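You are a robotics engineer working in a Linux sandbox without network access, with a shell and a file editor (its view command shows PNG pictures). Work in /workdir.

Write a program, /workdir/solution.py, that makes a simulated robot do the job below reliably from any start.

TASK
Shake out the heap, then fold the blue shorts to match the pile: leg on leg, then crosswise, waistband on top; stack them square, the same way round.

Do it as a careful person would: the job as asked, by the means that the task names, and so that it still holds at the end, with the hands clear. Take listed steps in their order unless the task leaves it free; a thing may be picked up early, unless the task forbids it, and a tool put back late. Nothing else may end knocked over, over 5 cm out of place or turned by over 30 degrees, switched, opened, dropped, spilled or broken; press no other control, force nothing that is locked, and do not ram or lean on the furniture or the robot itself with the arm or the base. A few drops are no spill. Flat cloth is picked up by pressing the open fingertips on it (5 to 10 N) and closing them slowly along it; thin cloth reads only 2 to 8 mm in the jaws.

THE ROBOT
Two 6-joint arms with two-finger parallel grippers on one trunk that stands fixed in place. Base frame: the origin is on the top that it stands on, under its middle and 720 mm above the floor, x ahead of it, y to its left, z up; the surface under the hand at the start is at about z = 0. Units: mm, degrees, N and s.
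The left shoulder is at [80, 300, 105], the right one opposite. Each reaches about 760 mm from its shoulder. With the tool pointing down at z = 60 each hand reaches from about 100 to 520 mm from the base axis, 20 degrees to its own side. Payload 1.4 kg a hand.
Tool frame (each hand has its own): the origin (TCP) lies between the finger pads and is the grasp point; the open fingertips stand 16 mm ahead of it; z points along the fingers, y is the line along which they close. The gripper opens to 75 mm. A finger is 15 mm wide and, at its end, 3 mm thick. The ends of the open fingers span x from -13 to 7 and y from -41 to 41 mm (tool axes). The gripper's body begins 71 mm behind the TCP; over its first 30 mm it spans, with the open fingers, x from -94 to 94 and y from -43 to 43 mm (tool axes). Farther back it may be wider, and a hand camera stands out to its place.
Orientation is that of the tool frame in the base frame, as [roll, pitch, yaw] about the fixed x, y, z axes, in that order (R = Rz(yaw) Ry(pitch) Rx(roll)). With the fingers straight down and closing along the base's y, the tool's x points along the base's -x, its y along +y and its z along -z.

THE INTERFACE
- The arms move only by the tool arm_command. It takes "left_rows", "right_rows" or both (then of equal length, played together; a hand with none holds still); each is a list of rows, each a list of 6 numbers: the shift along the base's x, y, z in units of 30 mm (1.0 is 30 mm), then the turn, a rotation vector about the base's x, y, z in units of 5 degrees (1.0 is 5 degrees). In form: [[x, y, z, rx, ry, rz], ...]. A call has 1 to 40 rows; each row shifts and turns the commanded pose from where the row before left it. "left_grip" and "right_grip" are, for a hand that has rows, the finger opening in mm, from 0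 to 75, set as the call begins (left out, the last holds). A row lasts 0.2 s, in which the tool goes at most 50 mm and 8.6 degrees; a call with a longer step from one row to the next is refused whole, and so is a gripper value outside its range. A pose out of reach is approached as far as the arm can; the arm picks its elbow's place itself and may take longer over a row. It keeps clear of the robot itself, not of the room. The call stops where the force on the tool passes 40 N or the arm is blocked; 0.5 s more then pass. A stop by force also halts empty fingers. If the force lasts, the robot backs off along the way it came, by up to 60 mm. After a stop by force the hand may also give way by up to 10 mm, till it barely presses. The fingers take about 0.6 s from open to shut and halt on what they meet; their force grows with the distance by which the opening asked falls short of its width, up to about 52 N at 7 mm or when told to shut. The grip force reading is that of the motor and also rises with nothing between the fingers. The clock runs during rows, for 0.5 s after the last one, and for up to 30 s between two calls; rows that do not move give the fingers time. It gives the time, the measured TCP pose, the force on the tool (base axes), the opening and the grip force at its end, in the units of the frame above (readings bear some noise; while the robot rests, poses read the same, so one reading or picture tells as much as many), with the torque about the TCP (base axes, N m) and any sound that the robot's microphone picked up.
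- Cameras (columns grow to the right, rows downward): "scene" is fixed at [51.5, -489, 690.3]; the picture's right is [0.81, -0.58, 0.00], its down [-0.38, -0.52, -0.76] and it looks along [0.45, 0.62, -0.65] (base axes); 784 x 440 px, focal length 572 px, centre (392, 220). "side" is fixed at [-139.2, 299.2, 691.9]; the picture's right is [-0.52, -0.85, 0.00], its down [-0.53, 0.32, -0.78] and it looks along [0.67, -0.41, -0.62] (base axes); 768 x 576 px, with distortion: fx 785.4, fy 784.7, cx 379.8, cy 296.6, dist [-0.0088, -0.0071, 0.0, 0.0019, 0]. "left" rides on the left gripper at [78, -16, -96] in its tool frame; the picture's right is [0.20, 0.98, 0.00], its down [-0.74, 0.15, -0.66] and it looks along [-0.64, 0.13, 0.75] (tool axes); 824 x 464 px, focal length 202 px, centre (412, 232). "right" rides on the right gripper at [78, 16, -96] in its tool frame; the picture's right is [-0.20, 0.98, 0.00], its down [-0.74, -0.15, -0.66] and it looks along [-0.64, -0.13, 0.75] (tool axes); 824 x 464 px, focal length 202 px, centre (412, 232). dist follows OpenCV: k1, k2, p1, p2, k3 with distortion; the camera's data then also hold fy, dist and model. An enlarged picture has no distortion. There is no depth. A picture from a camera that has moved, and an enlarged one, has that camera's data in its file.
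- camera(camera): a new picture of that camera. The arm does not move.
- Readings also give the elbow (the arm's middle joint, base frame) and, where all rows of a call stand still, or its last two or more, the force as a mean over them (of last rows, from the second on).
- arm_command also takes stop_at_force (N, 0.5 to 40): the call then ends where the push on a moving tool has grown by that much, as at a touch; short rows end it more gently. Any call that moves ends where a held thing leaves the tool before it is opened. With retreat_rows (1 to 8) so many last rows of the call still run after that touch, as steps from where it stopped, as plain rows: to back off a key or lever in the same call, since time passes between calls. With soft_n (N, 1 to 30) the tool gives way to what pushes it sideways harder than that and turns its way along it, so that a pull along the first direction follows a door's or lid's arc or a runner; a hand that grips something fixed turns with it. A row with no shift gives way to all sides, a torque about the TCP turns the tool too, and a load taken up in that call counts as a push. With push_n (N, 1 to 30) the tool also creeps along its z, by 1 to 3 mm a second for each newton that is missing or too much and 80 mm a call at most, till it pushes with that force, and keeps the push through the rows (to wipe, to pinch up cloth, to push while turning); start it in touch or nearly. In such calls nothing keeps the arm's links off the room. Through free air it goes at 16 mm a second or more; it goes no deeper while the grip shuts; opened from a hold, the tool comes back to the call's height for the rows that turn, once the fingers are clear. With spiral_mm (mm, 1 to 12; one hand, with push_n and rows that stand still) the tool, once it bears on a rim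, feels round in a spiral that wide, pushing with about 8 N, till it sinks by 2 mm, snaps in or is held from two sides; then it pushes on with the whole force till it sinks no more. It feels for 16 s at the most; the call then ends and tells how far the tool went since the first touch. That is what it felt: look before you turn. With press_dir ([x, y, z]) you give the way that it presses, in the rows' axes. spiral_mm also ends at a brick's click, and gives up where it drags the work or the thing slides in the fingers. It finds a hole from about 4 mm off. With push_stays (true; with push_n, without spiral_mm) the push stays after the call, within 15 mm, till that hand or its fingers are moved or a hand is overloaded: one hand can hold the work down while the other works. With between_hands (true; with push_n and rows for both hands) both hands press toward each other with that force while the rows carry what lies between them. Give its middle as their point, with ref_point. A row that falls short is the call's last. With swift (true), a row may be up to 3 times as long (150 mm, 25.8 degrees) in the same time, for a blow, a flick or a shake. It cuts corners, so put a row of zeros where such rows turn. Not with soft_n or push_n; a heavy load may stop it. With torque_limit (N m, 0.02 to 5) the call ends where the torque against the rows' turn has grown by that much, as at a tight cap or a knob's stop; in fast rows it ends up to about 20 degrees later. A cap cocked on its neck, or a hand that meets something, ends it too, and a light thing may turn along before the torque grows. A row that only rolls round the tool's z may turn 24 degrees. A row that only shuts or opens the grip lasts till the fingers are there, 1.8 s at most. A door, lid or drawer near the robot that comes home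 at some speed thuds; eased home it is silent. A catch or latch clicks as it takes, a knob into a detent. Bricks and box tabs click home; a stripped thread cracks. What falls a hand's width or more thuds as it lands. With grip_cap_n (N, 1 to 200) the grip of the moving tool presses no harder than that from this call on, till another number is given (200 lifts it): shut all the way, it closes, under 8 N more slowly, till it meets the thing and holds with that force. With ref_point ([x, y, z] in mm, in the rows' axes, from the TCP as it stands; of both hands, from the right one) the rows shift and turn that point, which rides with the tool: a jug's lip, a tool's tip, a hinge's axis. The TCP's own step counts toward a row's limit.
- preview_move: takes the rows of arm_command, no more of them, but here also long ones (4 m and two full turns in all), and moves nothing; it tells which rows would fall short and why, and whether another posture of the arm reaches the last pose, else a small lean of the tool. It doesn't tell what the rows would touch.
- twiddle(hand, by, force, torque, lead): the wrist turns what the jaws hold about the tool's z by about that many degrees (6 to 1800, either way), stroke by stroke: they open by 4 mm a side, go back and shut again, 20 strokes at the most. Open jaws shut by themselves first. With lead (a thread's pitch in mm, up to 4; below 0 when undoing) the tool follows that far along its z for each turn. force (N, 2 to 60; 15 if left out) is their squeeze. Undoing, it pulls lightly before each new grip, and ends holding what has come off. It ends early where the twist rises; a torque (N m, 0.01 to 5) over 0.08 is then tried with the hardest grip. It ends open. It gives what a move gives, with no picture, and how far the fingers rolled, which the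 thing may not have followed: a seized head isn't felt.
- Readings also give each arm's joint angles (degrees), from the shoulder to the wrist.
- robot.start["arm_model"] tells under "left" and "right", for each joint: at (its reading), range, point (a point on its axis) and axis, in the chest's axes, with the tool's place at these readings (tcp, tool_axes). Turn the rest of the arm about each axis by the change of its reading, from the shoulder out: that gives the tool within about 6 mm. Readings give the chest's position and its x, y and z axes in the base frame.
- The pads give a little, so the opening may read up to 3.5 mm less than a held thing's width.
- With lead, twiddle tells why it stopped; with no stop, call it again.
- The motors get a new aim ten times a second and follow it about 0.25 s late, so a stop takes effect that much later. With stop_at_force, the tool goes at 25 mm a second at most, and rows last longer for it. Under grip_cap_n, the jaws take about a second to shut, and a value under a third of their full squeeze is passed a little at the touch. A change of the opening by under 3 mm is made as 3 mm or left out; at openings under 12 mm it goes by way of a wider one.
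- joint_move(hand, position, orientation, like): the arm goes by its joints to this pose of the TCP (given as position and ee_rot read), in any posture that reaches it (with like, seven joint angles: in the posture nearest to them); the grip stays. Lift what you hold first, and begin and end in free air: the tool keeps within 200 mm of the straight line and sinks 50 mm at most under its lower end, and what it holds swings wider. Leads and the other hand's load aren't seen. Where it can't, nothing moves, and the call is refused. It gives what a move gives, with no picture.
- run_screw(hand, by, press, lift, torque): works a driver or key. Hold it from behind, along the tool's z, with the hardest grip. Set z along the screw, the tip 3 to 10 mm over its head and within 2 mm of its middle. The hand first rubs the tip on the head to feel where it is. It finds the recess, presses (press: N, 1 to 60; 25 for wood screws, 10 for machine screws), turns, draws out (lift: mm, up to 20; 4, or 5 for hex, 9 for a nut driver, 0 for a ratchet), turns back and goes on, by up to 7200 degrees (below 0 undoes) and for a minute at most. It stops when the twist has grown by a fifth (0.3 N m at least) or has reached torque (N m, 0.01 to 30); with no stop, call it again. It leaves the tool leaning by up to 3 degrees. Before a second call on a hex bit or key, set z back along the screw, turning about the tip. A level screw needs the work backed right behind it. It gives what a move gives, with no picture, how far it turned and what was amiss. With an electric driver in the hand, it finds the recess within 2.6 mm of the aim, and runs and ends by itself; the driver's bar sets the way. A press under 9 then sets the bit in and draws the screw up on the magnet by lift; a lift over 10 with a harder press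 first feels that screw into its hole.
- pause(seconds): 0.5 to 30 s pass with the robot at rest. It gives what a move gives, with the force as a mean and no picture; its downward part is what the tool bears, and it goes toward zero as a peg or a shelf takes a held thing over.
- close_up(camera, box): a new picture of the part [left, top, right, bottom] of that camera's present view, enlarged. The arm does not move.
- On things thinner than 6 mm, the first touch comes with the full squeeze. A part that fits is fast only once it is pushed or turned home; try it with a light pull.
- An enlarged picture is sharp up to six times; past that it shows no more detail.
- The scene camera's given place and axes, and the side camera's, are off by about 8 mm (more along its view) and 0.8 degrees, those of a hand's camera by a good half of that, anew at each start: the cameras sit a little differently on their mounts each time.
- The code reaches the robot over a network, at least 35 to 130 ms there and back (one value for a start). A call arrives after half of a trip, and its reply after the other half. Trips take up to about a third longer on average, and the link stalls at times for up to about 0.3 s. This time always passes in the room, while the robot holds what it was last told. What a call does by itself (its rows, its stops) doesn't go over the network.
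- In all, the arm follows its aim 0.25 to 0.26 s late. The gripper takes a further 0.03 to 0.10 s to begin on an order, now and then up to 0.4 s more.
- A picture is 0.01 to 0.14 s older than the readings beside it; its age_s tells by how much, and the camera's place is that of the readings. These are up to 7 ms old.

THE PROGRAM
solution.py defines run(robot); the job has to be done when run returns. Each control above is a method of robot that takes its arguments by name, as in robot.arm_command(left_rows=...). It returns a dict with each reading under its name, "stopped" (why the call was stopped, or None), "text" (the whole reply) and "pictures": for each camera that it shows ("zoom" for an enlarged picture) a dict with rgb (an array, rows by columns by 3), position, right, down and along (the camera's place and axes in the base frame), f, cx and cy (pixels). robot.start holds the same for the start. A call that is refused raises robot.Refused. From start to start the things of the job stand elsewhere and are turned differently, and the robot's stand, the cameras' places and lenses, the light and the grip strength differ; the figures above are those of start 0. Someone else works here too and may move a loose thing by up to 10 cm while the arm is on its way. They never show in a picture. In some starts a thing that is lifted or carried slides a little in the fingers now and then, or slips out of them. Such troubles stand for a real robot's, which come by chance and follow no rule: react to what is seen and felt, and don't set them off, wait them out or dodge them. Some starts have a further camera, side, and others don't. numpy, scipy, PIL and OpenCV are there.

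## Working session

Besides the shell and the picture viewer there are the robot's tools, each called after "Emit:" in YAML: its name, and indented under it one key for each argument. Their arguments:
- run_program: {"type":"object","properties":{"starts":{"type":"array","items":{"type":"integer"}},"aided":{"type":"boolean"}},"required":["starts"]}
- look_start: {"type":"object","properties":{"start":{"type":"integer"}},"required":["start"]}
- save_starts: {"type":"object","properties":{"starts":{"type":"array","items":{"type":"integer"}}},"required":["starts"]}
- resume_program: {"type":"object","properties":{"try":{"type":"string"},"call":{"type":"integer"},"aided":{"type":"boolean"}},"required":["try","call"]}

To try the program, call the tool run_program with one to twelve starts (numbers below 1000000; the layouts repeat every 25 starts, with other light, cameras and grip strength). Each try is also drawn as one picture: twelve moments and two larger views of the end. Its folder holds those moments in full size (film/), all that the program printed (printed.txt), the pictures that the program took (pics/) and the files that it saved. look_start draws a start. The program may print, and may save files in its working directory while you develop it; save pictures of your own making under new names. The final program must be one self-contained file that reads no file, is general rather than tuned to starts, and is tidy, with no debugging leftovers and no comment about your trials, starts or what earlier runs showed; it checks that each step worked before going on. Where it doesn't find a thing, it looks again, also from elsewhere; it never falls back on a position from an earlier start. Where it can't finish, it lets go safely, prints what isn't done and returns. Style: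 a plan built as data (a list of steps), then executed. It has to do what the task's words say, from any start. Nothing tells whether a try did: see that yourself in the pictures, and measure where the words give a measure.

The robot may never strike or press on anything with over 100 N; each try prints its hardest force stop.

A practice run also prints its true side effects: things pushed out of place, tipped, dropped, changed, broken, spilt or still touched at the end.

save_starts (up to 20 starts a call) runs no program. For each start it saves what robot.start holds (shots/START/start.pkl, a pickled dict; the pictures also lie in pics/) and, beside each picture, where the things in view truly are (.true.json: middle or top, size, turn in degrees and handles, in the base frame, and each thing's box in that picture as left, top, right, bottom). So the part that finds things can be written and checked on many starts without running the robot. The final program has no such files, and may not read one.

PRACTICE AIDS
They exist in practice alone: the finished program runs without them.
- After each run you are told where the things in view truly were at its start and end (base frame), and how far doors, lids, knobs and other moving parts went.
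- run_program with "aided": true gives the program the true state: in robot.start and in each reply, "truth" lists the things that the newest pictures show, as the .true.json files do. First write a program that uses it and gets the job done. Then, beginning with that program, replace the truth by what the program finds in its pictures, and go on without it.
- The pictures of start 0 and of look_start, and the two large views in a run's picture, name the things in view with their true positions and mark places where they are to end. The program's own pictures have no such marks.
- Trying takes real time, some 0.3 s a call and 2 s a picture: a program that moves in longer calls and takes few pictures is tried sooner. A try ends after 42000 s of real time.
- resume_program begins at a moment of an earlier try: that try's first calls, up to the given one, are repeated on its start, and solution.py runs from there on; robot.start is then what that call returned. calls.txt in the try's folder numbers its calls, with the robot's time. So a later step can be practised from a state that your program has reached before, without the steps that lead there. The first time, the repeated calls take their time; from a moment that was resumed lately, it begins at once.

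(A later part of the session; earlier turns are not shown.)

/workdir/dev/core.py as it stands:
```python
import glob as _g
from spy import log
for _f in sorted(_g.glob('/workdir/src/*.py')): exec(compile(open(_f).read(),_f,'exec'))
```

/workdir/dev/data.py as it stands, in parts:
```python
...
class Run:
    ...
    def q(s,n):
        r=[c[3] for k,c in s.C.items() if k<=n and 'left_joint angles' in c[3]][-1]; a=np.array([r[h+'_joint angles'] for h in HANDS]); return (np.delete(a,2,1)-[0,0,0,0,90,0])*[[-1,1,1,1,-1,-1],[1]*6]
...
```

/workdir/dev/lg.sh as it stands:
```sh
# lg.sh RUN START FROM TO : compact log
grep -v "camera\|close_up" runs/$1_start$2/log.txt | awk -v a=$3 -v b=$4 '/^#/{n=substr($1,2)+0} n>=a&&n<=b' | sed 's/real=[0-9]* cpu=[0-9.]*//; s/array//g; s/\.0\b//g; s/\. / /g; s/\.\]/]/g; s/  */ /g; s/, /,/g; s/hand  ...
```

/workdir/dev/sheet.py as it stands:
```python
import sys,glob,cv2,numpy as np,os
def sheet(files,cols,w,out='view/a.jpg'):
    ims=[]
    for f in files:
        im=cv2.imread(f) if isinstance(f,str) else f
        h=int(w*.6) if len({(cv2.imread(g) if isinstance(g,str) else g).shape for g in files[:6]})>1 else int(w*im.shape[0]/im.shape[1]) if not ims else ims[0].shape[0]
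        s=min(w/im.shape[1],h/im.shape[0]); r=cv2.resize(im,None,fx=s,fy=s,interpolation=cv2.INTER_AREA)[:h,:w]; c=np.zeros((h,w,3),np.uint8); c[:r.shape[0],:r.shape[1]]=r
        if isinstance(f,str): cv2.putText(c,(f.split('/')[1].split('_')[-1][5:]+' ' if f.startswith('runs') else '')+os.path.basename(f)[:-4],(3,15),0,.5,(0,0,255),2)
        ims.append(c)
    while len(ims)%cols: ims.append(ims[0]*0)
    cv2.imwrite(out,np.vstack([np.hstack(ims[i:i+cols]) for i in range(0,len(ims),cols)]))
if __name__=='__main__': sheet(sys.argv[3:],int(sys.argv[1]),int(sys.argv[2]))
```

View /workdir/view/a.jpg

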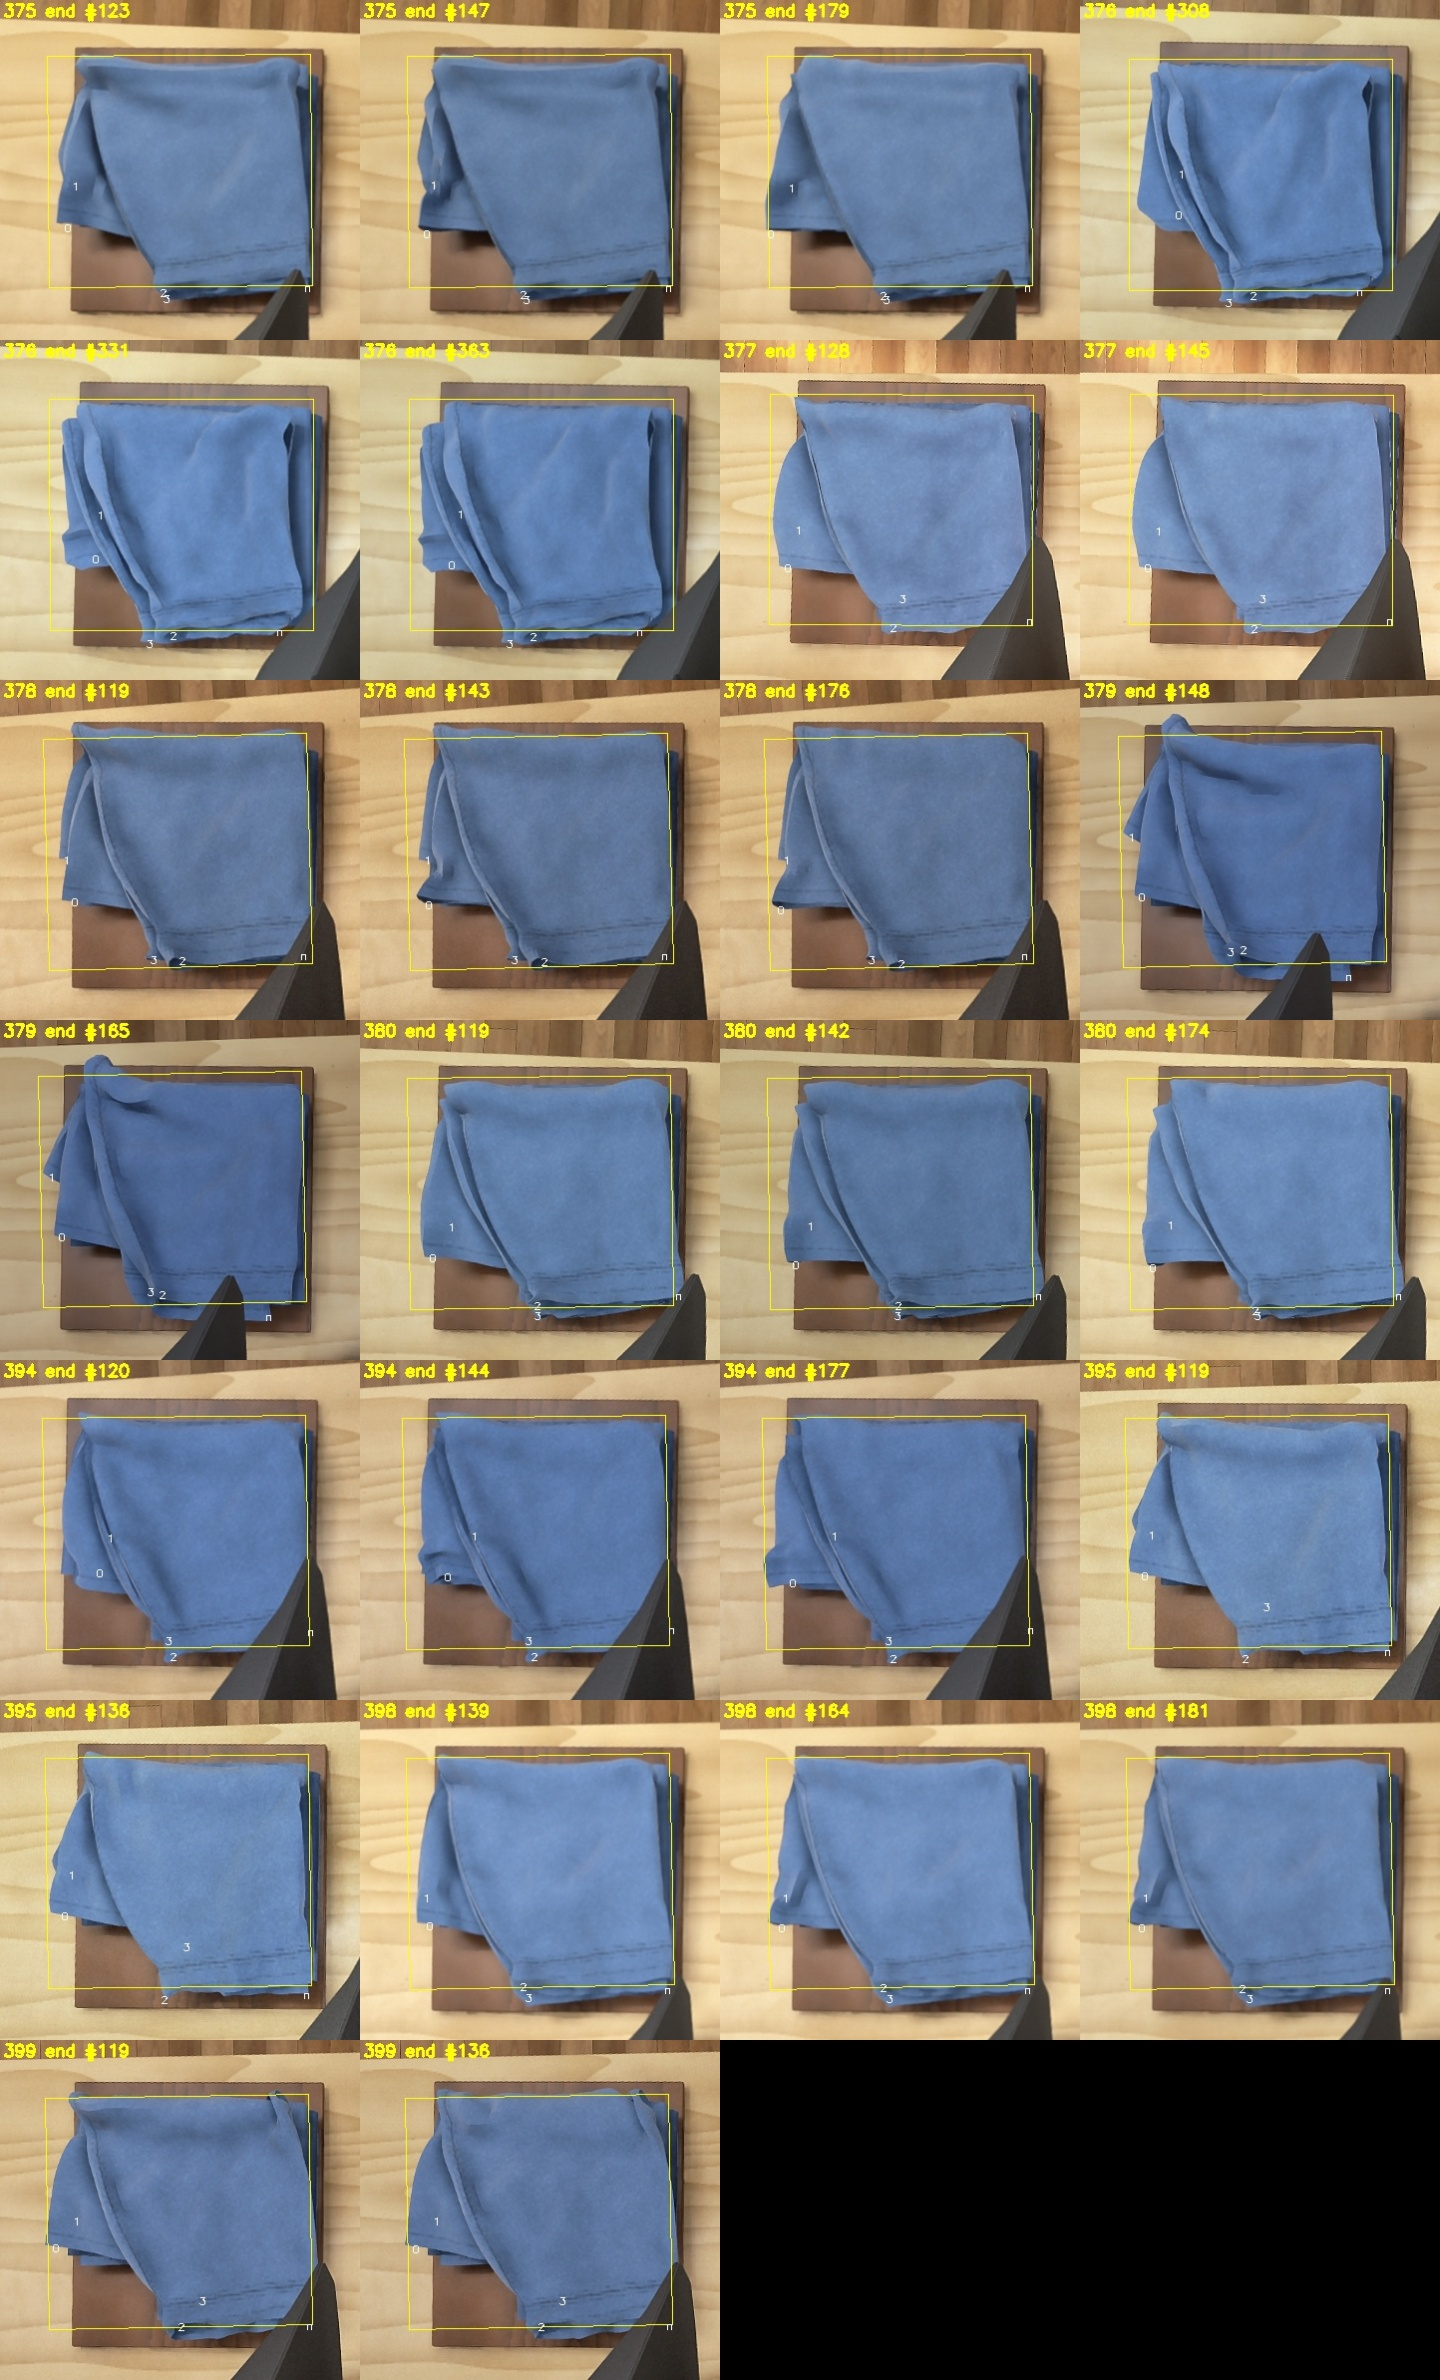

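```bash
cd /workdir; cat dev/data.py | head -60; cat dev/wrapper.py | head -120
```

```text
import sys,os,time; sys.path.insert(0,'/workdir/dev')
from tops import *; from core import *
np.set_printoptions(suppress=True,precision=1,linewidth=200)
class Run:
    def __init__(s,run,start):
        s.d=f'/workdir/runs/{run}_start{start}'; s.C=calls(s.d); s.start=start; s.marks=None; s.cache=pickle.load(open(s.d+'/errs.pkl','rb')) if os.path.exists(s.d+'/errs.pkl') else {}
        s.shots=[n for n,c in s.C.items() if c[1]=='camera' and c[2]['camera'] in HANDS]; s.zooms=[n for n,c in s.C.items() if c[1]=='close_up']; s.ref=[k for k in s.shots if k<(s.zooms or [99])[0]]
    def q(s,n):
        r=[c[3] for k,c in s.C.items() if k<=n and 'left_joint angles' in c[3]][-1]; a=np.array([r[h+'_joint angles'] for h in HANDS]); return (np.delete(a,2,1)-[0,0,0,0,90,0])*[[-1,1,1,1,-1,-1],[1]*6]
    def raw0(s,n): return Picture(load(s.C[n][4]),HANDS.index(s.C[n][2]['camera']),s.q(n),s.q(0))
    def errors(s):
        if 'E' not in s.cache: s.survey()
        return s.cache['E']
    def body(s,n): return Body(s.q(0),s.errors()[:,:6])(s.q(n))
    def raw(s,n): p=s.raw0(n); return p.corrected(s.errors()[p.h].copy())
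    def hovers(s):
        out=[]; import re
        for l in open(s.d+'/log.txt'):
            if l.startswith('pinch'): pts={int(h):np.array(eval(p))[:2] for h,p in re.findall(r'(\d): \(array\((\[.*?\])',l)}
            if ' camera ' in l: n=int(l.split()[0][1:])
            if l.startswith('shift'): h=int(l.split()[1]); out.append((n,h,pts[h],l.strip()[8:]))
        return out
    def save(s): pickle.dump(s.cache,open(s.d+'/errs.pkl','wb'))
    def survey(s):
        P=[s.raw0(n) for n in s.ref]; E=np.zeros((2,12)); E[:,6:9]=[mount_error(P[h::2]) for h in(0,1)]; s.marks=[Landmarks(p.corrected(E[p.h].copy())) for p in P]
        if 'E' in s.cache:
            for n,p in zip(s.ref,P): p.corrected(s.cache[n])
        else: s.cache['E']=E+true_up(s.marks,lasting=LASTING); s.cache.update({n:p.errors for n,p in zip(s.ref,P)}); s.save()
    def pic(s,n):
        p=s.raw(n); m=max(k for k in s.shots if k<=n and s.C[k][2]['camera']==HANDS[p.h])
        if m not in s.cache:
            if not s.marks: s.survey()
            q=s.raw(m); true_up([Landmarks(q)],s.marks); s.cache[m]=q.errors; s.save()
        return p.corrected(s.cache[m])
    def truth(s,n,name='blue shorts'):
        for k in range(n,-1,-1):
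            for t in s.C[k][3].get('truth') or []:
                if t['name']==name and not(name=='folded shorts' and t['centre'][2]<25): return t
def show(g,rgb): return np.ascontiguousarray(rgb[::-1,::-1,::-1])
def px(g,p): return (2*g.half-g.cells(p))[...,::-1].round().astype(np.int32)
def mark(im,g,p,t,col=(0,0,255)): x,y=px(g,p); cv2.circle(im,(int(x),int(y)),2,col,-1); cv2.putText(im,t,(int(x)+3,int(y)),0,.6,col,2)
def poly(im,g,P,col=(0,255,255),closed=True): cv2.polylines(im,[px(g,np.array(P))],closed,col,1)
def rect(t): return np.array(t['centre'][:2])+np.array([[1,1],[1,-1],[-1,-1],[-1,1]])*t['size'][:2]/2@spin(2,t['yaw'])[:2,:2].T
def label(im,t): cv2.putText(im,t,(5,22),0,.7,(0,0,0),4); cv2.putText(im,t,(5,22),0,.7,(0,255,255),2); return im

def saved(run,start,name):
    """the views that the program drew"""
    R=Run(run,start); out=[]
    for f in sorted(glob.glob(f'{R.d}/v*_{name}*.pkl')):
        n,mid,half,z,poses=pickle.load(open(f,'rb'))[:5]; pics=[R.raw(k) for k in [k for k in R.zooms if k<=n][-len(poses):]]
        for p,c in zip(pics,poses): p.place,p.axes=c
        t=R.truth(7,'folded shorts'); g=Grid(mid,half,2.); v=View(g,pics,z,grown(filled(g,Frame(Frame(np.array(t['centre'][:2]),t['yaw']-90).place([-136,-145]),t['yaw']-90).place(FOLDED)),12)&(z<20)); v.n=n; v.R=R; out.append(v)
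    return out
import sys; sys.path.insert(0,'/workdir/dev')
from exp import *
def run(robot):
    carry_out(Exp(robot),PLAN,(Trouble,robot.Refused))
```

```bash
cd /workdir; cat dev/exp.py; python3 - <<'E'
import sys; sys.path.insert(0,'dev')
from data import *
R=Run('043',387)
for n in range(76,90): print(n, R.q(n).round().tolist())
c=R.C[84][2]
rr=np.array(c['right_rows']); ll=np.array(c['left_rows'])
p=np.array(R.C[83][3]['right_position'])+np.cumsum(rr[:,:3]*30,0)
pl=np.array(R.C[83][3]['left_position'])+np.cumsum(ll[:,:3]*30,0)
print(np.c_[pl,ll[:,3:]*5,p,rr[:,3:]*5].round())
E
```

```text
from core import *
from spy import *
def show(g,rgb): return np.ascontiguousarray(rgb[::-1,::-1,::-1])
def px(g,p): return (2*g.half-g.cells(p))[...,::-1].round().astype(np.int32)
class Exp(Job):
    def __init__(s,robot): s.r=Spy(robot); s.k=0; super().__init__(s.r)
    def draw(s,name,pts=(),polys=(),v=None):
        v=v or s.view; g=v.grid; A=[p.sample(g.raised(v.z)) for p in v.pictures]; w=np.array([ok*(1+(p.sort(g.raised(v.z))!=0))/(300+norm(g.points-p.place[:2])) for p,(c,ok) in zip(v.pictures,A)])
        im=show(g,np.choose(w.argmax(0)[...,None],[c for c,ok in A])*(w.max(0)>0)[...,None])
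        for P in polys: cv2.polylines(im,[px(g,np.array(P))],True,(0,255,255),1)
        for p in pts: cv2.circle(im,tuple(int(c) for c in px(g,p)),2,(0,0,255),-1)
        if 'blue shorts' in s.r.truth:
            for i,p in enumerate(s.oc()): cv2.putText(im,'0123n'[i],tuple(int(c) for c in px(g,p)+[-3,4]),0,.35,(255,255,255),1)
        cv2.putText(im,f'{start_no()} {name} #{s.r.n}',(3,16),0,.55,(0,255,255),2); cv2.imwrite(f'v{s.k:02d}_{name}.jpg',im); s.k+=1
        pickle.dump((s.r.n,g.middle,g.half*g.cell,v.z,[(p.place,p.axes) for p in v.pictures]),open(f'v{s.k-1:02d}_{name}.pkl','wb'))
    def peek(s): s.r.camera(camera='scene')
    def oc(s): t=s.r.truth['blue shorts']; return np.array(t['own_corners']+[t['neck']])
    def note(s,pics):
        g=Grid(s.pile.place([136,145]),(204,216),1.2,s.pile.angle); v=View(g,[s.eyes.enlarged(pics[-1],g.raised(50)[::20,::20].reshape(-1,3))],48)
        if 'folded shorts' not in s.r.truth: return s.draw('end',v=v)
        t=s.r.truth['folded shorts']; F=Frame(np.array(t['centre'][:2]),t['yaw']-90); F=Frame(F.place(-MIDDLE),F.angle); s.draw('end',[],[F.place(MIDDLE+np.array([[1,1],[1,-1],[-1,-1],[-1,1]])*[139,158.5])],v)
        log('end',np.c_[F.local(s.oc()),s.oc()[:,2]].round().astype(int).tolist(),'quad',F.local(np.array(s.r.truth['blue shorts']['corners'])).round().astype(int).tolist(),s.r.truth['blue shorts']['top_z'],'pile',F.local(s.pile.place(MIDDLE)).round()-MIDDLE,round(s.pile.angle-F.angle),t['centre'][:2])
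    def resume(s,run,start):
        from data import Run
        R=Run(run,start); R.survey(); e=s.eyes; e.errors=R.errors(); e.marks=R.marks; s.arms.planner.body=Body(R.q(0),e.errors[:,:6]); s.arms.q=LOOKS[0].copy(); s.arms.sent=LOOKS[0].copy()
        e.survey=lambda:[m.picture for m in R.marks]; see=s.see; s.see=lambda p:0; s.survey(); s.see=see
        P=[e.take(h) for h in(0,1)]; true_up([Landmarks(p) for p in P],e.marks); s.see(P)
76 [[-50.0, -21.0, 141.0, 59.0, -3.0, 48.0], [70.0, -4.0, 127.0, 50.0, -1.0, -18.0]]
77 [[-51.0, -19.0, 146.0, 54.0, -3.0, 50.0], [70.0, -2.0, 130.0, 46.0, -0.0, -18.0]]
78 [[-51.0, -19.0, 146.0, 52.0, -4.0, 50.0], [70.0, -2.0, 130.0, 44.0, 3.0, -18.0]]
79 [[-51.0, -19.0, 146.0, 52.0, -4.0, 50.0], [70.0, -2.0, 130.0, 44.0, 3.0, -18.0]]
80 [[-51.0, -19.0, 146.0, 52.0, -4.0, 50.0], [70.0, -2.0, 130.0, 44.0, 3.0, -18.0]]
81 [[-49.0, -21.0, 138.0, 63.0, -3.0, 44.0], [68.0, -3.0, 124.0, 52.0, 0.0, -20.0]]
82 [[-19.0, -0.0, 31.0, 76.0, -4.0, 107.0], [40.0, 1.0, 33.0, 63.0, 5.0, -82.0]]
83 [[-18.0, -2.0, 31.0, 76.0, -4.0, 109.0], [40.0, 12.0, 10.0, 73.0, 4.0, -84.0]]
84 [[-34.0, -20.0, 138.0, 61.0, -1.0, 67.0], [56.0, 76.0, 0.0, 89.0, 7.0, -24.0]]
85 [[-34.0, -20.0, 138.0, 62.0, -1.0, 68.0], [56.0, 76.0, 0.0, 89.0, 6.0, -24.0]]
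86 [[-34.0, -20.0, 138.0, 62.0, -1.0, 68.0], [56.0, 76.0, 0.0, 89.0, 6.0, -24.0]]
87 [[-34.0, -20.0, 138.0, 62.0, -1.0, 65.0], [56.0, 76.0, 0.0, 89.0, 6.0, -24.0]]
88 [[-34.0, -21.0, 138.0, 63.0, -1.0, 64.0], [56.0, 76.0, 0.0, 89.0, 6.0, -24.0]]
89 [[-31.0, -17.0, 114.0, 66.0, -2.0, 72.0], [52.0, 58.0, 12.0, 81.0, 6.0, -35.0]]
[[ 387.  251.  559.    5.    1.   -0.  376. -122.  584.   -5.   -1.   -1.]
 [ 404.  249.  552.    1.    1.    1.  392. -121.  577.   -1.    1.   -2.]
 [ 423.  248.  545.    0.    1.    1.  412. -119.  569.   -1.    0.   -2.]
 [ 446.  246.  536.   -0.    1.   -0.  435. -117.  561.   -9.   -2.    0.]
 [ 471.  244.  526.   -0.    1.   -0.  460. -115.  551.  -10.   -2.    0.]
 [ 499.  243.  515.   -0.    0.   -0.  488. -113.  541.   -4.   -1.   -1.]
 [ 528.  240.  503.   -0.   -0.    0.  517. -110.  529.   -0.   -0.   -1.]
 [ 559.  238.  490.   -0.   -1.   -0.  548. -108.  516.    1.   -1.   -1.]
 [ 592.  236.  476.   -0.   -1.   -0.  580. -106.  503.    1.   -1.   -1.]
 [ 565.  236.  457.    2.    7.   -0.  556. -104.  482.   -1.    7.    0.]
 [ 532.  235.  436.    2.    8.   -0.  525. -102.  460.   -1.    8.    1.]
 [ 498.  235.  415.    2.    8.   -1.  493. -100.  437.   -2.    8.    1.]
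 [ 464.  234.  392.   -3.    6.    3.  460.  -98.  412.   10.   10.   -7.]
 [ 439.  234.  359.   -1.    6.    1.  436.  -96.  378.   -0.    7.   -0.]
 [ 414.  233.  326.   -3.    6.    5.  411.  -94.  342.    5.    9.   -7.]
 [ 389.  233.  293.   -1.    6.    3.  387.  -92.  307.    1.    8.   -4.]
 [ 365.  232.  260.   -0.    6.    2.  363.  -90.  272.   -1.    7.   -3.]
 [ 342.  232.  228.    0.    6.    2.  340.  -88.  238.   -2.    6.   -2.]
 [ 320.  231.  197.    1.    6.    1.  317.  -86.  204.   -3.    6.   -2.]
 [ 302.  230.  165.    2.    7.    0.  297.  -84.  170.   -4.    6.   -1.]
 [ 283.  230.  136.    0.    2.    1.  278.  -82.  139.   -2.    3.   -1.]
 [ 265.  229.  108.   -0.   -0.    0.  258.  -82.  111.   -0.    0.   -1.]
 [ 248.  229.   83.   -0.    0.   -0.  241.  -81.   86.    0.    0.    0.]
 [ 229.  229.   64.   -0.   -0.   -0.  220.  -80.   67.    0.    0.    0.]
 [ 212.  228.   48.   -0.   -0.   -0.  202.  -79.   51.    0.    0.    0.]
 [ 198.  228.   35.    1.    1.    3.  186.  -79.   38.    0.    0.    0.]
 [ 188.  227.   24.    2.    2.    6.  174.  -78.   27.    0.    0.   -0.]]
```

```bash
cd /workdir; python3 - <<'E'
import sys; sys.path.insert(0,'dev')
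from data import *
import glob
for run in ('042','043'):
  for d in sorted(glob.glob(f'runs/{run}_*')):
    s=int(d.split('start')[1]); R=Run(run,s)
    out=[]
    for n,c in R.C.items():
        if 'left_joint angles' in c[3]:
            q=R.q(n)
            for h in (0,1):
                if q[h,2]<42: out.append(f"{n}{'LR'[h]}{q[h,2]:.0f}")
    print(run,s,' '.join(out)[:230])
E
cat dev/mk.sh
```

```text
042 381 34L31 34R30 35L33 35R38 56L31 56R31 57L30 57R32 58L34 58R31 61L31 61R32 62L35 62R29 72L39 74L36 75L36 76L38 77L38 78L38 79L38 80L41 81L35 82L34 83L34 84L30 91R33 94R32 95R30 96R28 97R26 98R26 99R26 100R31 123L38 125L31 126L30 127L
042 382 33L33 33R30 34L33 34R37 55L32 55R29 56L31 56R30 57L37 57R27 60L33 60R28 61L32 61R34 71R32 74R32 75R29 76R29 77R29 78R29 79R29 80R29 81R30 104L31 106L32 107L30 108L29 109L29 110L30
042 383 33L31 33R30 34L31 34R31 55L29 55R31 56L32 56R29 59L32 59R30 60L30 60R30 70L38 72L38 73L35 74L35 75L33 76L32 77L32 78L35 79L30 80L31 81L31 82L33 92R30 93R30 94R30 95R30 96R28 97R27 98R27 99R30 115L41 116L42 118L39 123L29 125L28 126
042 384 25R38 26R38 27R38 28R42 32R38 33L30 33R32 34L30 34R29 56L30 56R30 57L26 57R29 60L30 60R31 61L28 61R24 83L36 90R32 93R31 94R30 95R28 96R30 97R29 98R29 99R29 100R31 124L29 126L30 127L30 128L30 129L30 130R37 143R32 144R31 145R31 146R
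042 385 34L31 34R30 35L24 35R32 56L30 56R31 57L32 57R29 60L32 60R30 61L30 61R32 73L41 74L42 81L42 82L42 83L34 90R30 93R30 94R29 95R30 96R30 97R30 98R30 99R30 100R28 101R42 124L30 126L30 127L30 128L30 129L30 130L30 130R36 142R30 143R29 144
042 386 26R40 34L23 34R32 35L24 35R27 57L25 57R30 58L29 58R31 59L36 59R13 60R2 63R17 64L17 64R29 65L16 65R18 66L16 66R22 79R28 82R30 83R32 84R32 85R28 86R27 87R27 88R27 89R30 90R38 91R41 113L31 115L30 116L28 117L30 118L30 119L32 131R42 13
042 387 33L30 33R32 34L23 34R29 55L31 55R29 56L31 56R28 57L30 57R35 60L26 60R28 61L21 61R29 83L42 90R30 93R31 94R30 95R30 96R29 97R29 98R28 99R28 100R30 123L32 125L31 126L31 127L29 128L29 129L28 129R39 141R37 142R30 143R32 144R31 145R30 1
042 389 33L30 33R31 34L31 34R31 55L30 55R32 56L30 56R32 57L30 57R34 60L31 60R31 61L31 61R31 81L29 81R31 82L29 82R33 85L31 85R31 86L32 86R32 96R28 99R29 100R29 101R30 102R30 103R30 104R30 105R30 106R30 107R31 108R30 109R30 110R30 111R30 11
042 390 33L30 33R32 34L35 34R23 55L30 55R28 56L28 56R29 57L26 57R28 60L32 60R32 61L29 61R31 74L41 80L41 81L41 82L41 83L39 90R31 93R31 94R30 95R31 96R30 97R30 98R29 99R29 100R30 123L30 125L31 126L30 127L30 128L30 129L30
042 391 25R33 26R31 27R30 28R29 29R29 30R30 31R30 32R30 33R30 34L30 34R31 35L31 35R30 56L26 56R30 57L29 57R30 58L26 58R35 61L30 61R30 62L25 62R33 72R30 75R30 76R29 77R29 78R30 79R30 80R30 81R30 82R30 83R37 84R39 106L33 108L32 109L32 110L3
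042 392 25R30 26R30 27R29 28R30 29R28 30R28 31R28 32R29 33L26 33R32 34L28 34R34 55L28 55R32 56L30 56R32 57L28 57R35 60L32 60R32 61L20 61R31 71R24 72R28 75R30 76R30 77R31 78R32 79R32 80R32 81R32 82R32 83R36 84R34 135L31 137L29 138L29 139L2
042 393 26R33 27R32 28R35 29R32 30R31 31R30 32R30 33R30 34R28 35L29 35R31 36L32 36R34 57L32 57R32 58L30 58R33 59L31 59R35 62L25 62R32 63L30 63R31 73R30 74R29 77R31 78R30 79R29 80R30 81R30 82R30 83R30 84R32 85R41 86R42 112L40 114L30 115L31
043 375 34L29 34R30 35L20 35R24 61L34 61R33 62L32 62R33 63L19 63R36 66L30 66R32 67L35 67R33 77R41 80R31 81R29 82R29 83R30 84R30 85R30 86R32 109L30 111L29 112L29 113L30 114L30 115L32 124L33 127L32 128L31 129L29 130L28 131L26 132L26 133L26 
043 376 25R31 26R31 27R30 28R29 29R28 30R28 31R28 32R28 33R30 34L30 34R32 35L16 35R26 57L33 57R29 58L33 58R30 59L40 59R28 80L33 80R30 81L33 81R34 103L31 103R31 104L30 104R16 105L30 105R29 128L31 128R33 129L32 129R31 150L30 150R32 151L28 1
043 377 25R31 26R32 27R30 28R29 29R29 30R29 31R29 32R29 33R29 34R29 35R30 36R29 37R29 38R29 39R29 40R28 41L30 41R28 42L32 42R29 64L29 64R31 65L29 65R31 66L28 66R32 69L29 69R30 70L28 70R31 80R28 83R29 84R29 85R30 86R29 87R31 88R30 89R30 90
043 378 25R34 26R40 27R40 28R40 29R40 30R39 31R39 32R39 33R39 34L33 34R31 35L22 35R22 56L33 56R30 57L32 57R30 58L29 58R32 61L32 61R33 62L32 62R37 72R36 75R30 76R31 77R30 78R28 79R28 80R29 81R29 82R29 105L33 107L30 108L29 109L30 110L30 111
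043 379 34L31 34R29 35L30 35R31 85L31 85R31 86L31 86R32 87L33 87R33 90L31 90R34 91L31 91R34 104R33 105R30 106R29 107R27 108R27 109R27 110R30 134L31 136L31 137L30 138L30 139L30 140L30 152R40 153R36 154R38 155R34 156R34 157R34
043 380 25R32 26R31 27R30 28R30 29R31 30R30 31R29 32R29 33R29 34L31 34R30 35L34 35R32 56L32 56R29 57L31 57R30 58L27 58R28 61L29 61R28 62L26 62R31 72R30 75R30 76R31 77R31 78R31 79R31 80R31 81R31 82R39 105L35 107L32 108L29 109L28 110L30 111
043 387 33L30 33R32 34L26 34R30 55L34 55R30 56L31 56R29 57L31 57R36 60L26 60R30 61L28 61R30 82L31 82R33 83L31 83R10 84R0 85R0 87R0 88R0 89R12 90L15 90R4 91L29 91R3 92L27 92R4 93L34 93R3 94L38 94R2 95L40 95R2 96L42 96R1 97R2 98R2 99R2 100R
043 394 34L31 34R28 35L27 35R29 56L26 56R27 57L32 57R30 58L34 58R24 61L28 61R28 62L37 62R35 72R35 75R32 76R29 77R30 78R30 79R29 80R29 81R29 82R32 105L30 107L31 108L30 109L29 110L30 111L32 121L33 124L32 125L30 126L30 127L28 128L28 129L28 1
043 395 25R28 26R29 27R33 28R32 29R26 30R27 31R27 32R27 33R30 34L28 34R34 35L28 35R28 56L30 56R35 57L30 57R33 58L27 58R33 61L29 61R34 62L34 62R33 72R31 75R31 76R32 77R30 78R29 79R29 80R29 81R31 82R37 83R40 105L34 107L33 108L29 109L29 110L
043 396 25R37 26R32 27R31 28R29 29R26 30R24 31R24 32R24 33R30 34L30 34R32 35L28 35R32 140L40 142L29 142R31 143L26 143R17 159R36 160R35 161R35 162R35 163R37 164L30 164R30 165L29 165R32 166L28 166R31 187L30 187R30 188L34 188R30 284L32 286L3
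043 398 34L31 34R31 35L30 35R35 56L32 56R28 57L32 57R29 58L33 58R32 61L31 61R29 62L27 62R31 91R31 92R31 95R31 96R30 97R28 98R29 99R29 100R29 101R29 102R32 125L31 127L32 128L30 129L30 130L30 131L27 140L33 143L31 144L30 145L30 146L29 147L29
043 399 25R30 26R40 33R40 34L33 34R30 35L37 35R30 56L32 56R30 57L32 57R30 58L31 58R29 61L33 61R29 62L27 62R41 72R27 75R30 76R33 77R30 78R32 79R33 80R33 81R33 82R29 105L30 107L32 108L31 109L30 110L30 111L31
for s in "$@"; do python3 dev/mock2.py $s; echo == $s; grep -v "camera\|shift\|pressed\|shut" /tmp/mock/log.txt | awk '/TROUBLE/{print;next} /^pinch/{if($2>6)print;next} {for(i=1;i<=NF;i++) if($i=="fault" && ($(i+1)>100 || $(i+3)>28)) print}' | sed 's/F\[0 0 0\]//g' | cut -c1-240; done
```

```bash
cd /workdir; sh dev/lg.sh 043 396 24 100 175 | head -110
```

```text
#24 t=26.4 4 L[281 294 25] F[-1 -2 1] w5.1/46 R[294 -431 274] F[0 0 1] w75/0 n[357 301 2] 
pinch 5.7 [[26,18,122,68,49,79],[70,66,30,75,32,70]] {1: (([284.,194.,0]),0,-1)}
#25 t=29.9 12 {'right_grip': 50} L[282 300 26] F[-1 -0 2] w4.9/45 R[264 175 64] F[-1 -2 0] w50/0 n[354 300 2] 
#26 t=32.5 10 L[283 292 31] F[-0 -1 2] w4.9/45 R[280 186 54] F[-0 -2 1] w50/0 n[345 306 2] 
#27 t=33.3 1 L[283 291 31] F[-0 -2 3] w4.9/45 R[285 183 33] F[-0 0 0] w50/0 n[344 305 2] 
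#28 t=34.1 1 L[283 291 31] F[-1 -2 2] w4.9/45 R[288 185 34] F[-1 -3 -0] w50/0 n[344 306 2] 
offs [[1,1,-4]]
#29 t=35.9 6 L[283 298 31] F[-1 -3 4] w4.9/45 R[286 184 21] F[-3 -3 11] w49.8/0 n[345 310 2] 
#30 t=39.4 1 {'grip_cap_n': 25,'right_grip': 0} L[283 298 31] F[-1 -2 3] w5.1/28 R[292 186 20] F[-3 -2 10] w3.4/28 n[344 311 3] 
#31 t=40.7 1 {'grip_cap_n': 45,'right_grip': 0} L[283 298 31] F[-1 -3 3] w4.8/53 R[292 186 20] F[-3 -0 12] w3/53 n[344 312 3] 
#32 t=41.4 1 {'grip_cap_n': 200,'right_grip': 0} L[283 298 31] F[-1 -3 4] w4.8/53 R[292 186 20] F[-3 -1 12] w3/54 n[344 312 3] 
TRY 7 {1: (1.5,50,3,([-2.6,0.3,7.2]))}
#33 t=43.2 5 L[282 290 32] F[2 1 4] w4.8/53 R[291 182 36] F[1 4 -0] w3/53 n[341 311 3] 
#34 t=47.5 17 {} L[392 255 535] F[0 -5 -2] w4.8/53 R[403 6 516] F[-0 6 -1] w2.7/53 n[373 199 487] 
#35 t=50.5 12 {} L[393 255 541] F[-0 -6 -2] w4.8/53 R[401 4 524] F[-1 7 -1] w2.7/53 n[374 197 493] 
span 290 233
#36 t=57.2 29 {} L[212 204 32] F[1 -1 1] w4.6/53 R[217 -21 31] F[3 4 2] w2.7/53 n[214 159 2] 
#37 t=58.4 3 L[203 164 30] F[1 0 1] w4.6/53 R[233 -54 31] F[1 1 1] w2.7/53 n[209 123 2] 
#38 t=59.5 1 {'left_grip': 45,'right_grip': 45} L[201 161 30] F[2 1 1] w44.6/0 R[228 -62 31] F[2 1 0] w44.6/0 n[215 124 2] 
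#39 t=61.1 4 L[196 158 87] F[1 1 -1] w44.6/0 R[221 -71 85] F[0 -0 -2] w44.6/0 n[216 123 2] 
#40 t=63.9 11 {'left_grip': 75,'right_grip': 75} L[254 175 487] F[-0 -0 -1] w74.7/0 R[423 -300 397] F[0 0 -0] w74.7/0 n[216 123 2] 
#41 t=64.7 1 L[254 176 487] F[-0 -0 -2] w74.7/0 R[421 -298 400] F[-0 -1 1] w74.7/0 n[216 123 2] 
agree [np.float64(0.46),np.float64(0.6)]
pinch 3.3 [[-42,-6,140,20,24,42],[48,9,121,40,-9,-37]] {0: (([234.,69.,0]),-90,-89),1: (([247.,-65.,0]),90,90)}
#46 t=69.7 16 {'left_grip': 40,'right_grip': 40} L[244 81 72] F[-0 0 0] w39.5/0 R[256 -86 61] F[1 1 1] w39.5/0 n[216 123 2] 
#49 t=71 3 L[243 78 42] F[0 0 -0] w39.5/0 R[256 -82 38] F[0 -0 0] w39.5/0 n[216 123 2] 
#50 t=71.9 1 L[246 76 38] F[0 -0 1] w39.5/0 R[257 -80 36] F[-0 -0 1] w39.5/0 n[216 123 2] 
#51 t=72.6 1 L[243 76 35] F[0 1 0] w39.5/0 R[255 -81 32] F[0 -0 1] w39.5/0 n[216 123 2] 
offs [[0,-0,-1],[-1,-0,-1]]
#52 t=74.2 5 L[240 77 19] F[-2 5 21] w39.7/0 R[252 -81 18] F[-1 -3 19] w39.7/0 n[218 113 2] 
#53 t=79.8 1 {'grip_cap_n': 25,'left_grip': 0,'right_grip': 0} L[248 69 22] F[-3 3 20] w4.6/28 R[244 -82 18] F[-3 -2 19] w0/7 n[228 100 2] 
#54 t=81 1 {'grip_cap_n': 45,'left_grip': 0,'right_grip': 0} L[248 69 20] F[-3 3 19] w4/53 R[244 -82 18] F[-4 -2 18] w0/7 n[228 100 2] 
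#55 t=81.8 1 {'grip_cap_n': 200,'left_grip': 0,'right_grip': 0} L[248 69 20] F[-2 3 19] w4/53 R[244 -82 18] F[-3 -2 19] w0/7 n[228 100 2] 
TRY 7 {0: (1.9,40,4,([5.2,-10 ,11.8])),1: (1.9,40,0,([-13.3,-1.8,6.4]))}
#56 t=82.9 1 {'right_grip': 40} L[248 69 20] F[-2 4 18] w4/53 R[260 -80 19] F[0 -2 16] w39.9/0 n[228 100 2] 
#57 t=84.1 3 L[248 70 22] F[-2 2 19] w4/53 R[260 -80 18] F[1 -2 19] w39.7/0 n[228 100 2] 
#58 t=86.7 1 {'grip_cap_n': 25,'right_grip': 0} L[248 70 21] F[-2 0 18] w4.4/29 R[247 -82 18] F[-2 -1 21] w0/41 n[228 100 2] 
#59 t=88 1 {'grip_cap_n': 45,'right_grip': 0} L[248 70 22] F[-3 1 16] w4/54 R[247 -82 18] F[-2 -1 21] w0/41 n[228 100 2] 
#60 t=88.7 1 {'grip_cap_n': 200,'right_grip': 0} L[248 70 22] F[-2 0 17] w4/54 R[247 -82 18] F[-2 -1 21] w0/41 n[228 100 2] 
TRY 4 {1: (1.9,40,0,([-9.8,-2.4,5.1]))}
#61 t=89.7 1 {'right_grip': 40} L[248 70 22] F[-2 0 17] w4/53 R[264 -80 19] F[0 -1 20] w39.7/0 n[228 100 2] 
#62 t=90.9 3 L[248 72 21] F[-3 -1 18] w4/54 R[264 -80 18] F[2 0 23] w39.7/0 n[228 100 2] 
#63 t=93.6 1 {'grip_cap_n': 25,'right_grip': 0} L[248 72 21] F[-3 -1 18] w4.4/29 R[250 -82 18] F[-1 0 23] w0/41 n[228 100 2] 
#64 t=94.4 1 {'grip_cap_n': 45,'right_grip': 0} L[248 72 21] F[-2 -0 17] w4/53 R[250 -82 18] F[-2 0 25] w0/41 n[228 100 2] 
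#65 t=95.2 1 {'grip_cap_n': 200,'right_grip': 0} L[248 72 21] F[-2 -2 16] w4/53 R[250 -82 18] F[-2 0 25] w0/41 n[228 100 2] 
TRY 4 {1: (1.9,40,0,([-7.2,-3.2,3.5]))}
#66 t=96.3 1 {'right_grip': 40} L[248 72 21] F[-3 -1 17] w4/53 R[266 -81 18] F[2 -1 23] w39.7/0 n[228 100 2] 
#67 t=97.8 2 {'left_grip': 45,'right_grip': 45} L[262 72 24] F[-0 -1 10] w44.8/0 R[268 -80 20] F[2 -1 10] w44.5/0 n[223 101 2] 
#68 t=99.7 6 L[237 92 57] F[0 1 -0] w44.8/0 R[255 -79 67] F[-1 -1 -1] w44.6/0 n[218 113 2] 
TROUBLE spread the shorts by their waistband the jaws did not catch all of the cloth
#69 t=103.5 15 {'left_grip': 75,'right_grip': 75} L[253 176 488] F[-0 1 0] w74.9/0 R[423 -299 396] F[0 1 -1] w74.7/0 n[218 113 2] 
#70 t=104.3 1 L[253 176 488] F[0 -1 -0] w74.9/0 R[422 -298 398] F[0 1 -2] w74.7/0 n[218 113 2] 
agree [np.float64(0.46),np.float64(0.6)]
pinch 0.1 [[-40,-9,138,50,2,51],[50,20,107,54,0,-36]] {0: (([213.,203.,0]),-90,-90),1: (([267.,-73.,0]),90,89)}
#75 t=110.2 16 {'left_grip': 40,'right_grip': 40} L[219 209 76] F[-1 0 0] w39.9/0 R[275 -82 78] F[-0 1 2] w39.7/0 n[218 113 2] 
#78 t=111.6 3 L[219 208 47] F[0 0 1] w39.9/0 R[276 -83 48] F[-0 -0 0] w39.7/0 n[218 113 2] 
#79 t=112.4 1 L[221 204 41] F[-0 0 0] w39.9/0 R[278 -83 43] F[0 0 1] w39.7/0 n[218 113 2] 
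#80 t=113.3 1 L[222 203 40] F[0 1 1] w39.9/0 R[277 -84 41] F[1 -0 1] w39.7/0 n[218 113 2] 
offs [[3,-2,-1],[0,0,-1]]
#81 t=115 5 L[216 205 16] F[-1 0 11] w39.9/0 R[272 -89 18] F[0 0 13] w39.7/0 n[218 113 2] 
#82 t=117.7 1 {'grip_cap_n': 25,'left_grip': 0,'right_grip': 0} L[225 205 16] F[1 1 12] w8.6/28 R[269 -90 18] F[-0 1 14] w0/28 n[220 112 2] 
#83 t=118.5 1 {'grip_cap_n': 45,'left_grip': 0,'right_grip': 0} L[226 205 16] F[1 1 10] w5.5/41 R[269 -90 18] F[-1 1 14] w0/28 n[220 112 2] 
#84 t=119.2 1 {'grip_cap_n': 200,'left_grip': 0,'right_grip': 0} L[226 205 16] F[0 1 12] w5.5/41 R[269 -90 18] F[-1 1 13] w0/28 n[220 112 2] 
TRY 7 {0: (1.9,40,5.5,([7.8,0.4,0.2])),1: (1.9,40,0,([-7.7,-5.8,1.2]))}
#85 t=120.2 1 {'right_grip': 40} L[226 205 16] F[0 0 11] w5.5/41 R[284 -88 19] F[1 0 14] w39.7/0 n[220 112 2] 
#86 t=121.4 3 L[226 206 16] F[-0 0 12] w5.5/41 R[284 -88 19] F[1 -0 14] w39.7/0 n[220 112 2] 
#87 t=126.9 1 {'grip_cap_n': 25,'right_grip': 0} L[226 205 16] F[1 -0 11] w6.7/28 R[273 -90 18] F[-1 0 16] w0/2 n[220 112 2] 
#88 t=128.2 1 {'grip_cap_n': 45,'right_grip': 0} L[226 205 16] F[-0 0 11] w4.9/53 R[273 -90 18] F[-0 -0 14] w0/2 n[220 112 2] 
#89 t=129 1 {'grip_cap_n': 200,'right_grip': 0} L[226 205 16] F[-1 0 11] w4.9/53 R[273 -90 18] F[-0 1 16] w0/2 n[220 112 2] 
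TRY 4 {1: (1.9,40,0,([-3.9,-6.1,0.3]))}
#90 t=130.3 1 {'right_grip': 40} L[226 205 16] F[0 -0 11] w4.9/53 R[286 -89 19] F[2 -0 16] w39.7/0 n[220 112 2] 
#91 t=131.5 3 L[226 205 16] F[-0 1 11] w4.9/53 R[286 -89 18] F[2 1 18] w39.7/0 n[220 112 2] 
#92 t=133.9 1 {'grip_cap_n': 25,'right_grip': 0} L[226 206 16] F[-1 1 10] w6.5/29 R[272 -90 17] F[-1 2 19] w0/29 n[220 112 2] 
#93 t=135.1 1 {'grip_cap_n': 45,'right_grip': 0} L[227 206 16] F[1 1 10] w4.9/53 R[272 -90 17] F[-0 2 20] w0/29 n[220 112 2] 
#94 t=135.9 1 {'grip_cap_n': 200,'right_grip': 0} L[227 206 16] F[-0 0 11] w4.9/53 R[272 -90 17] F[-0 2 20] w0/29 n[220 112 2] 
TRY 4 {1: (1.9,40,0,([-4.4,-6.3,0.4]))}
#95 t=136.9 1 {'right_grip': 40} L[227 206 16] F[-1 0 11] w4.9/53 R[289 -89 19] F[2 -1 19] w39.5/0 n[220 112 2] 
#96 t=138.1 1 {'left_grip': 45,'right_grip': 45} L[222 206 16] F[-1 0 6] w44.8/0 R[291 -89 20] F[2 -0 8] w44.5/0 n[224 113 2] 
#97 t=139.6 4 L[222 201 68] F[0 1 -1] w45/0 R[280 -86 64] F[0 1 -1] w44.6/0 n[224 112 2] 
TROUBLE spread the shorts by their waistband the jaws did not catch all of the cloth
#98 t=143.7 16 {'left_grip': 75,'right_grip': 75} L[253 174 488] F[0 -2 -1] w75/0 R[419 -296 397] F[0 1 -2] w74.7/0 n[224 112 2] 
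#99 t=144.5 1 L[253 174 488] F[1 -0 -1] w75/0 R[419 -296 398] F[1 2 -1] w74.7/0 n[224 112 2] 
agree [np.float64(0.45),np.float64(0.6)]
pinch 0.1 [[-38,-5,135,50,1,53],[48,21,105,54,-1,-39]] {0: (([229.,204.,0]),-90,-90),1: (([281.,-71.,0]),90,90)}
```

```bash
cd /workdir; python3 - <<'E'
import sys; sys.path.insert(0,'dev')
from sheet import *
import glob
fs=sorted(glob.glob('runs/043_start396/v*.jpg'))[:4]
sheet([cv2.imread(f) for f in fs],2,720)
E
```

```text
(no output)
```

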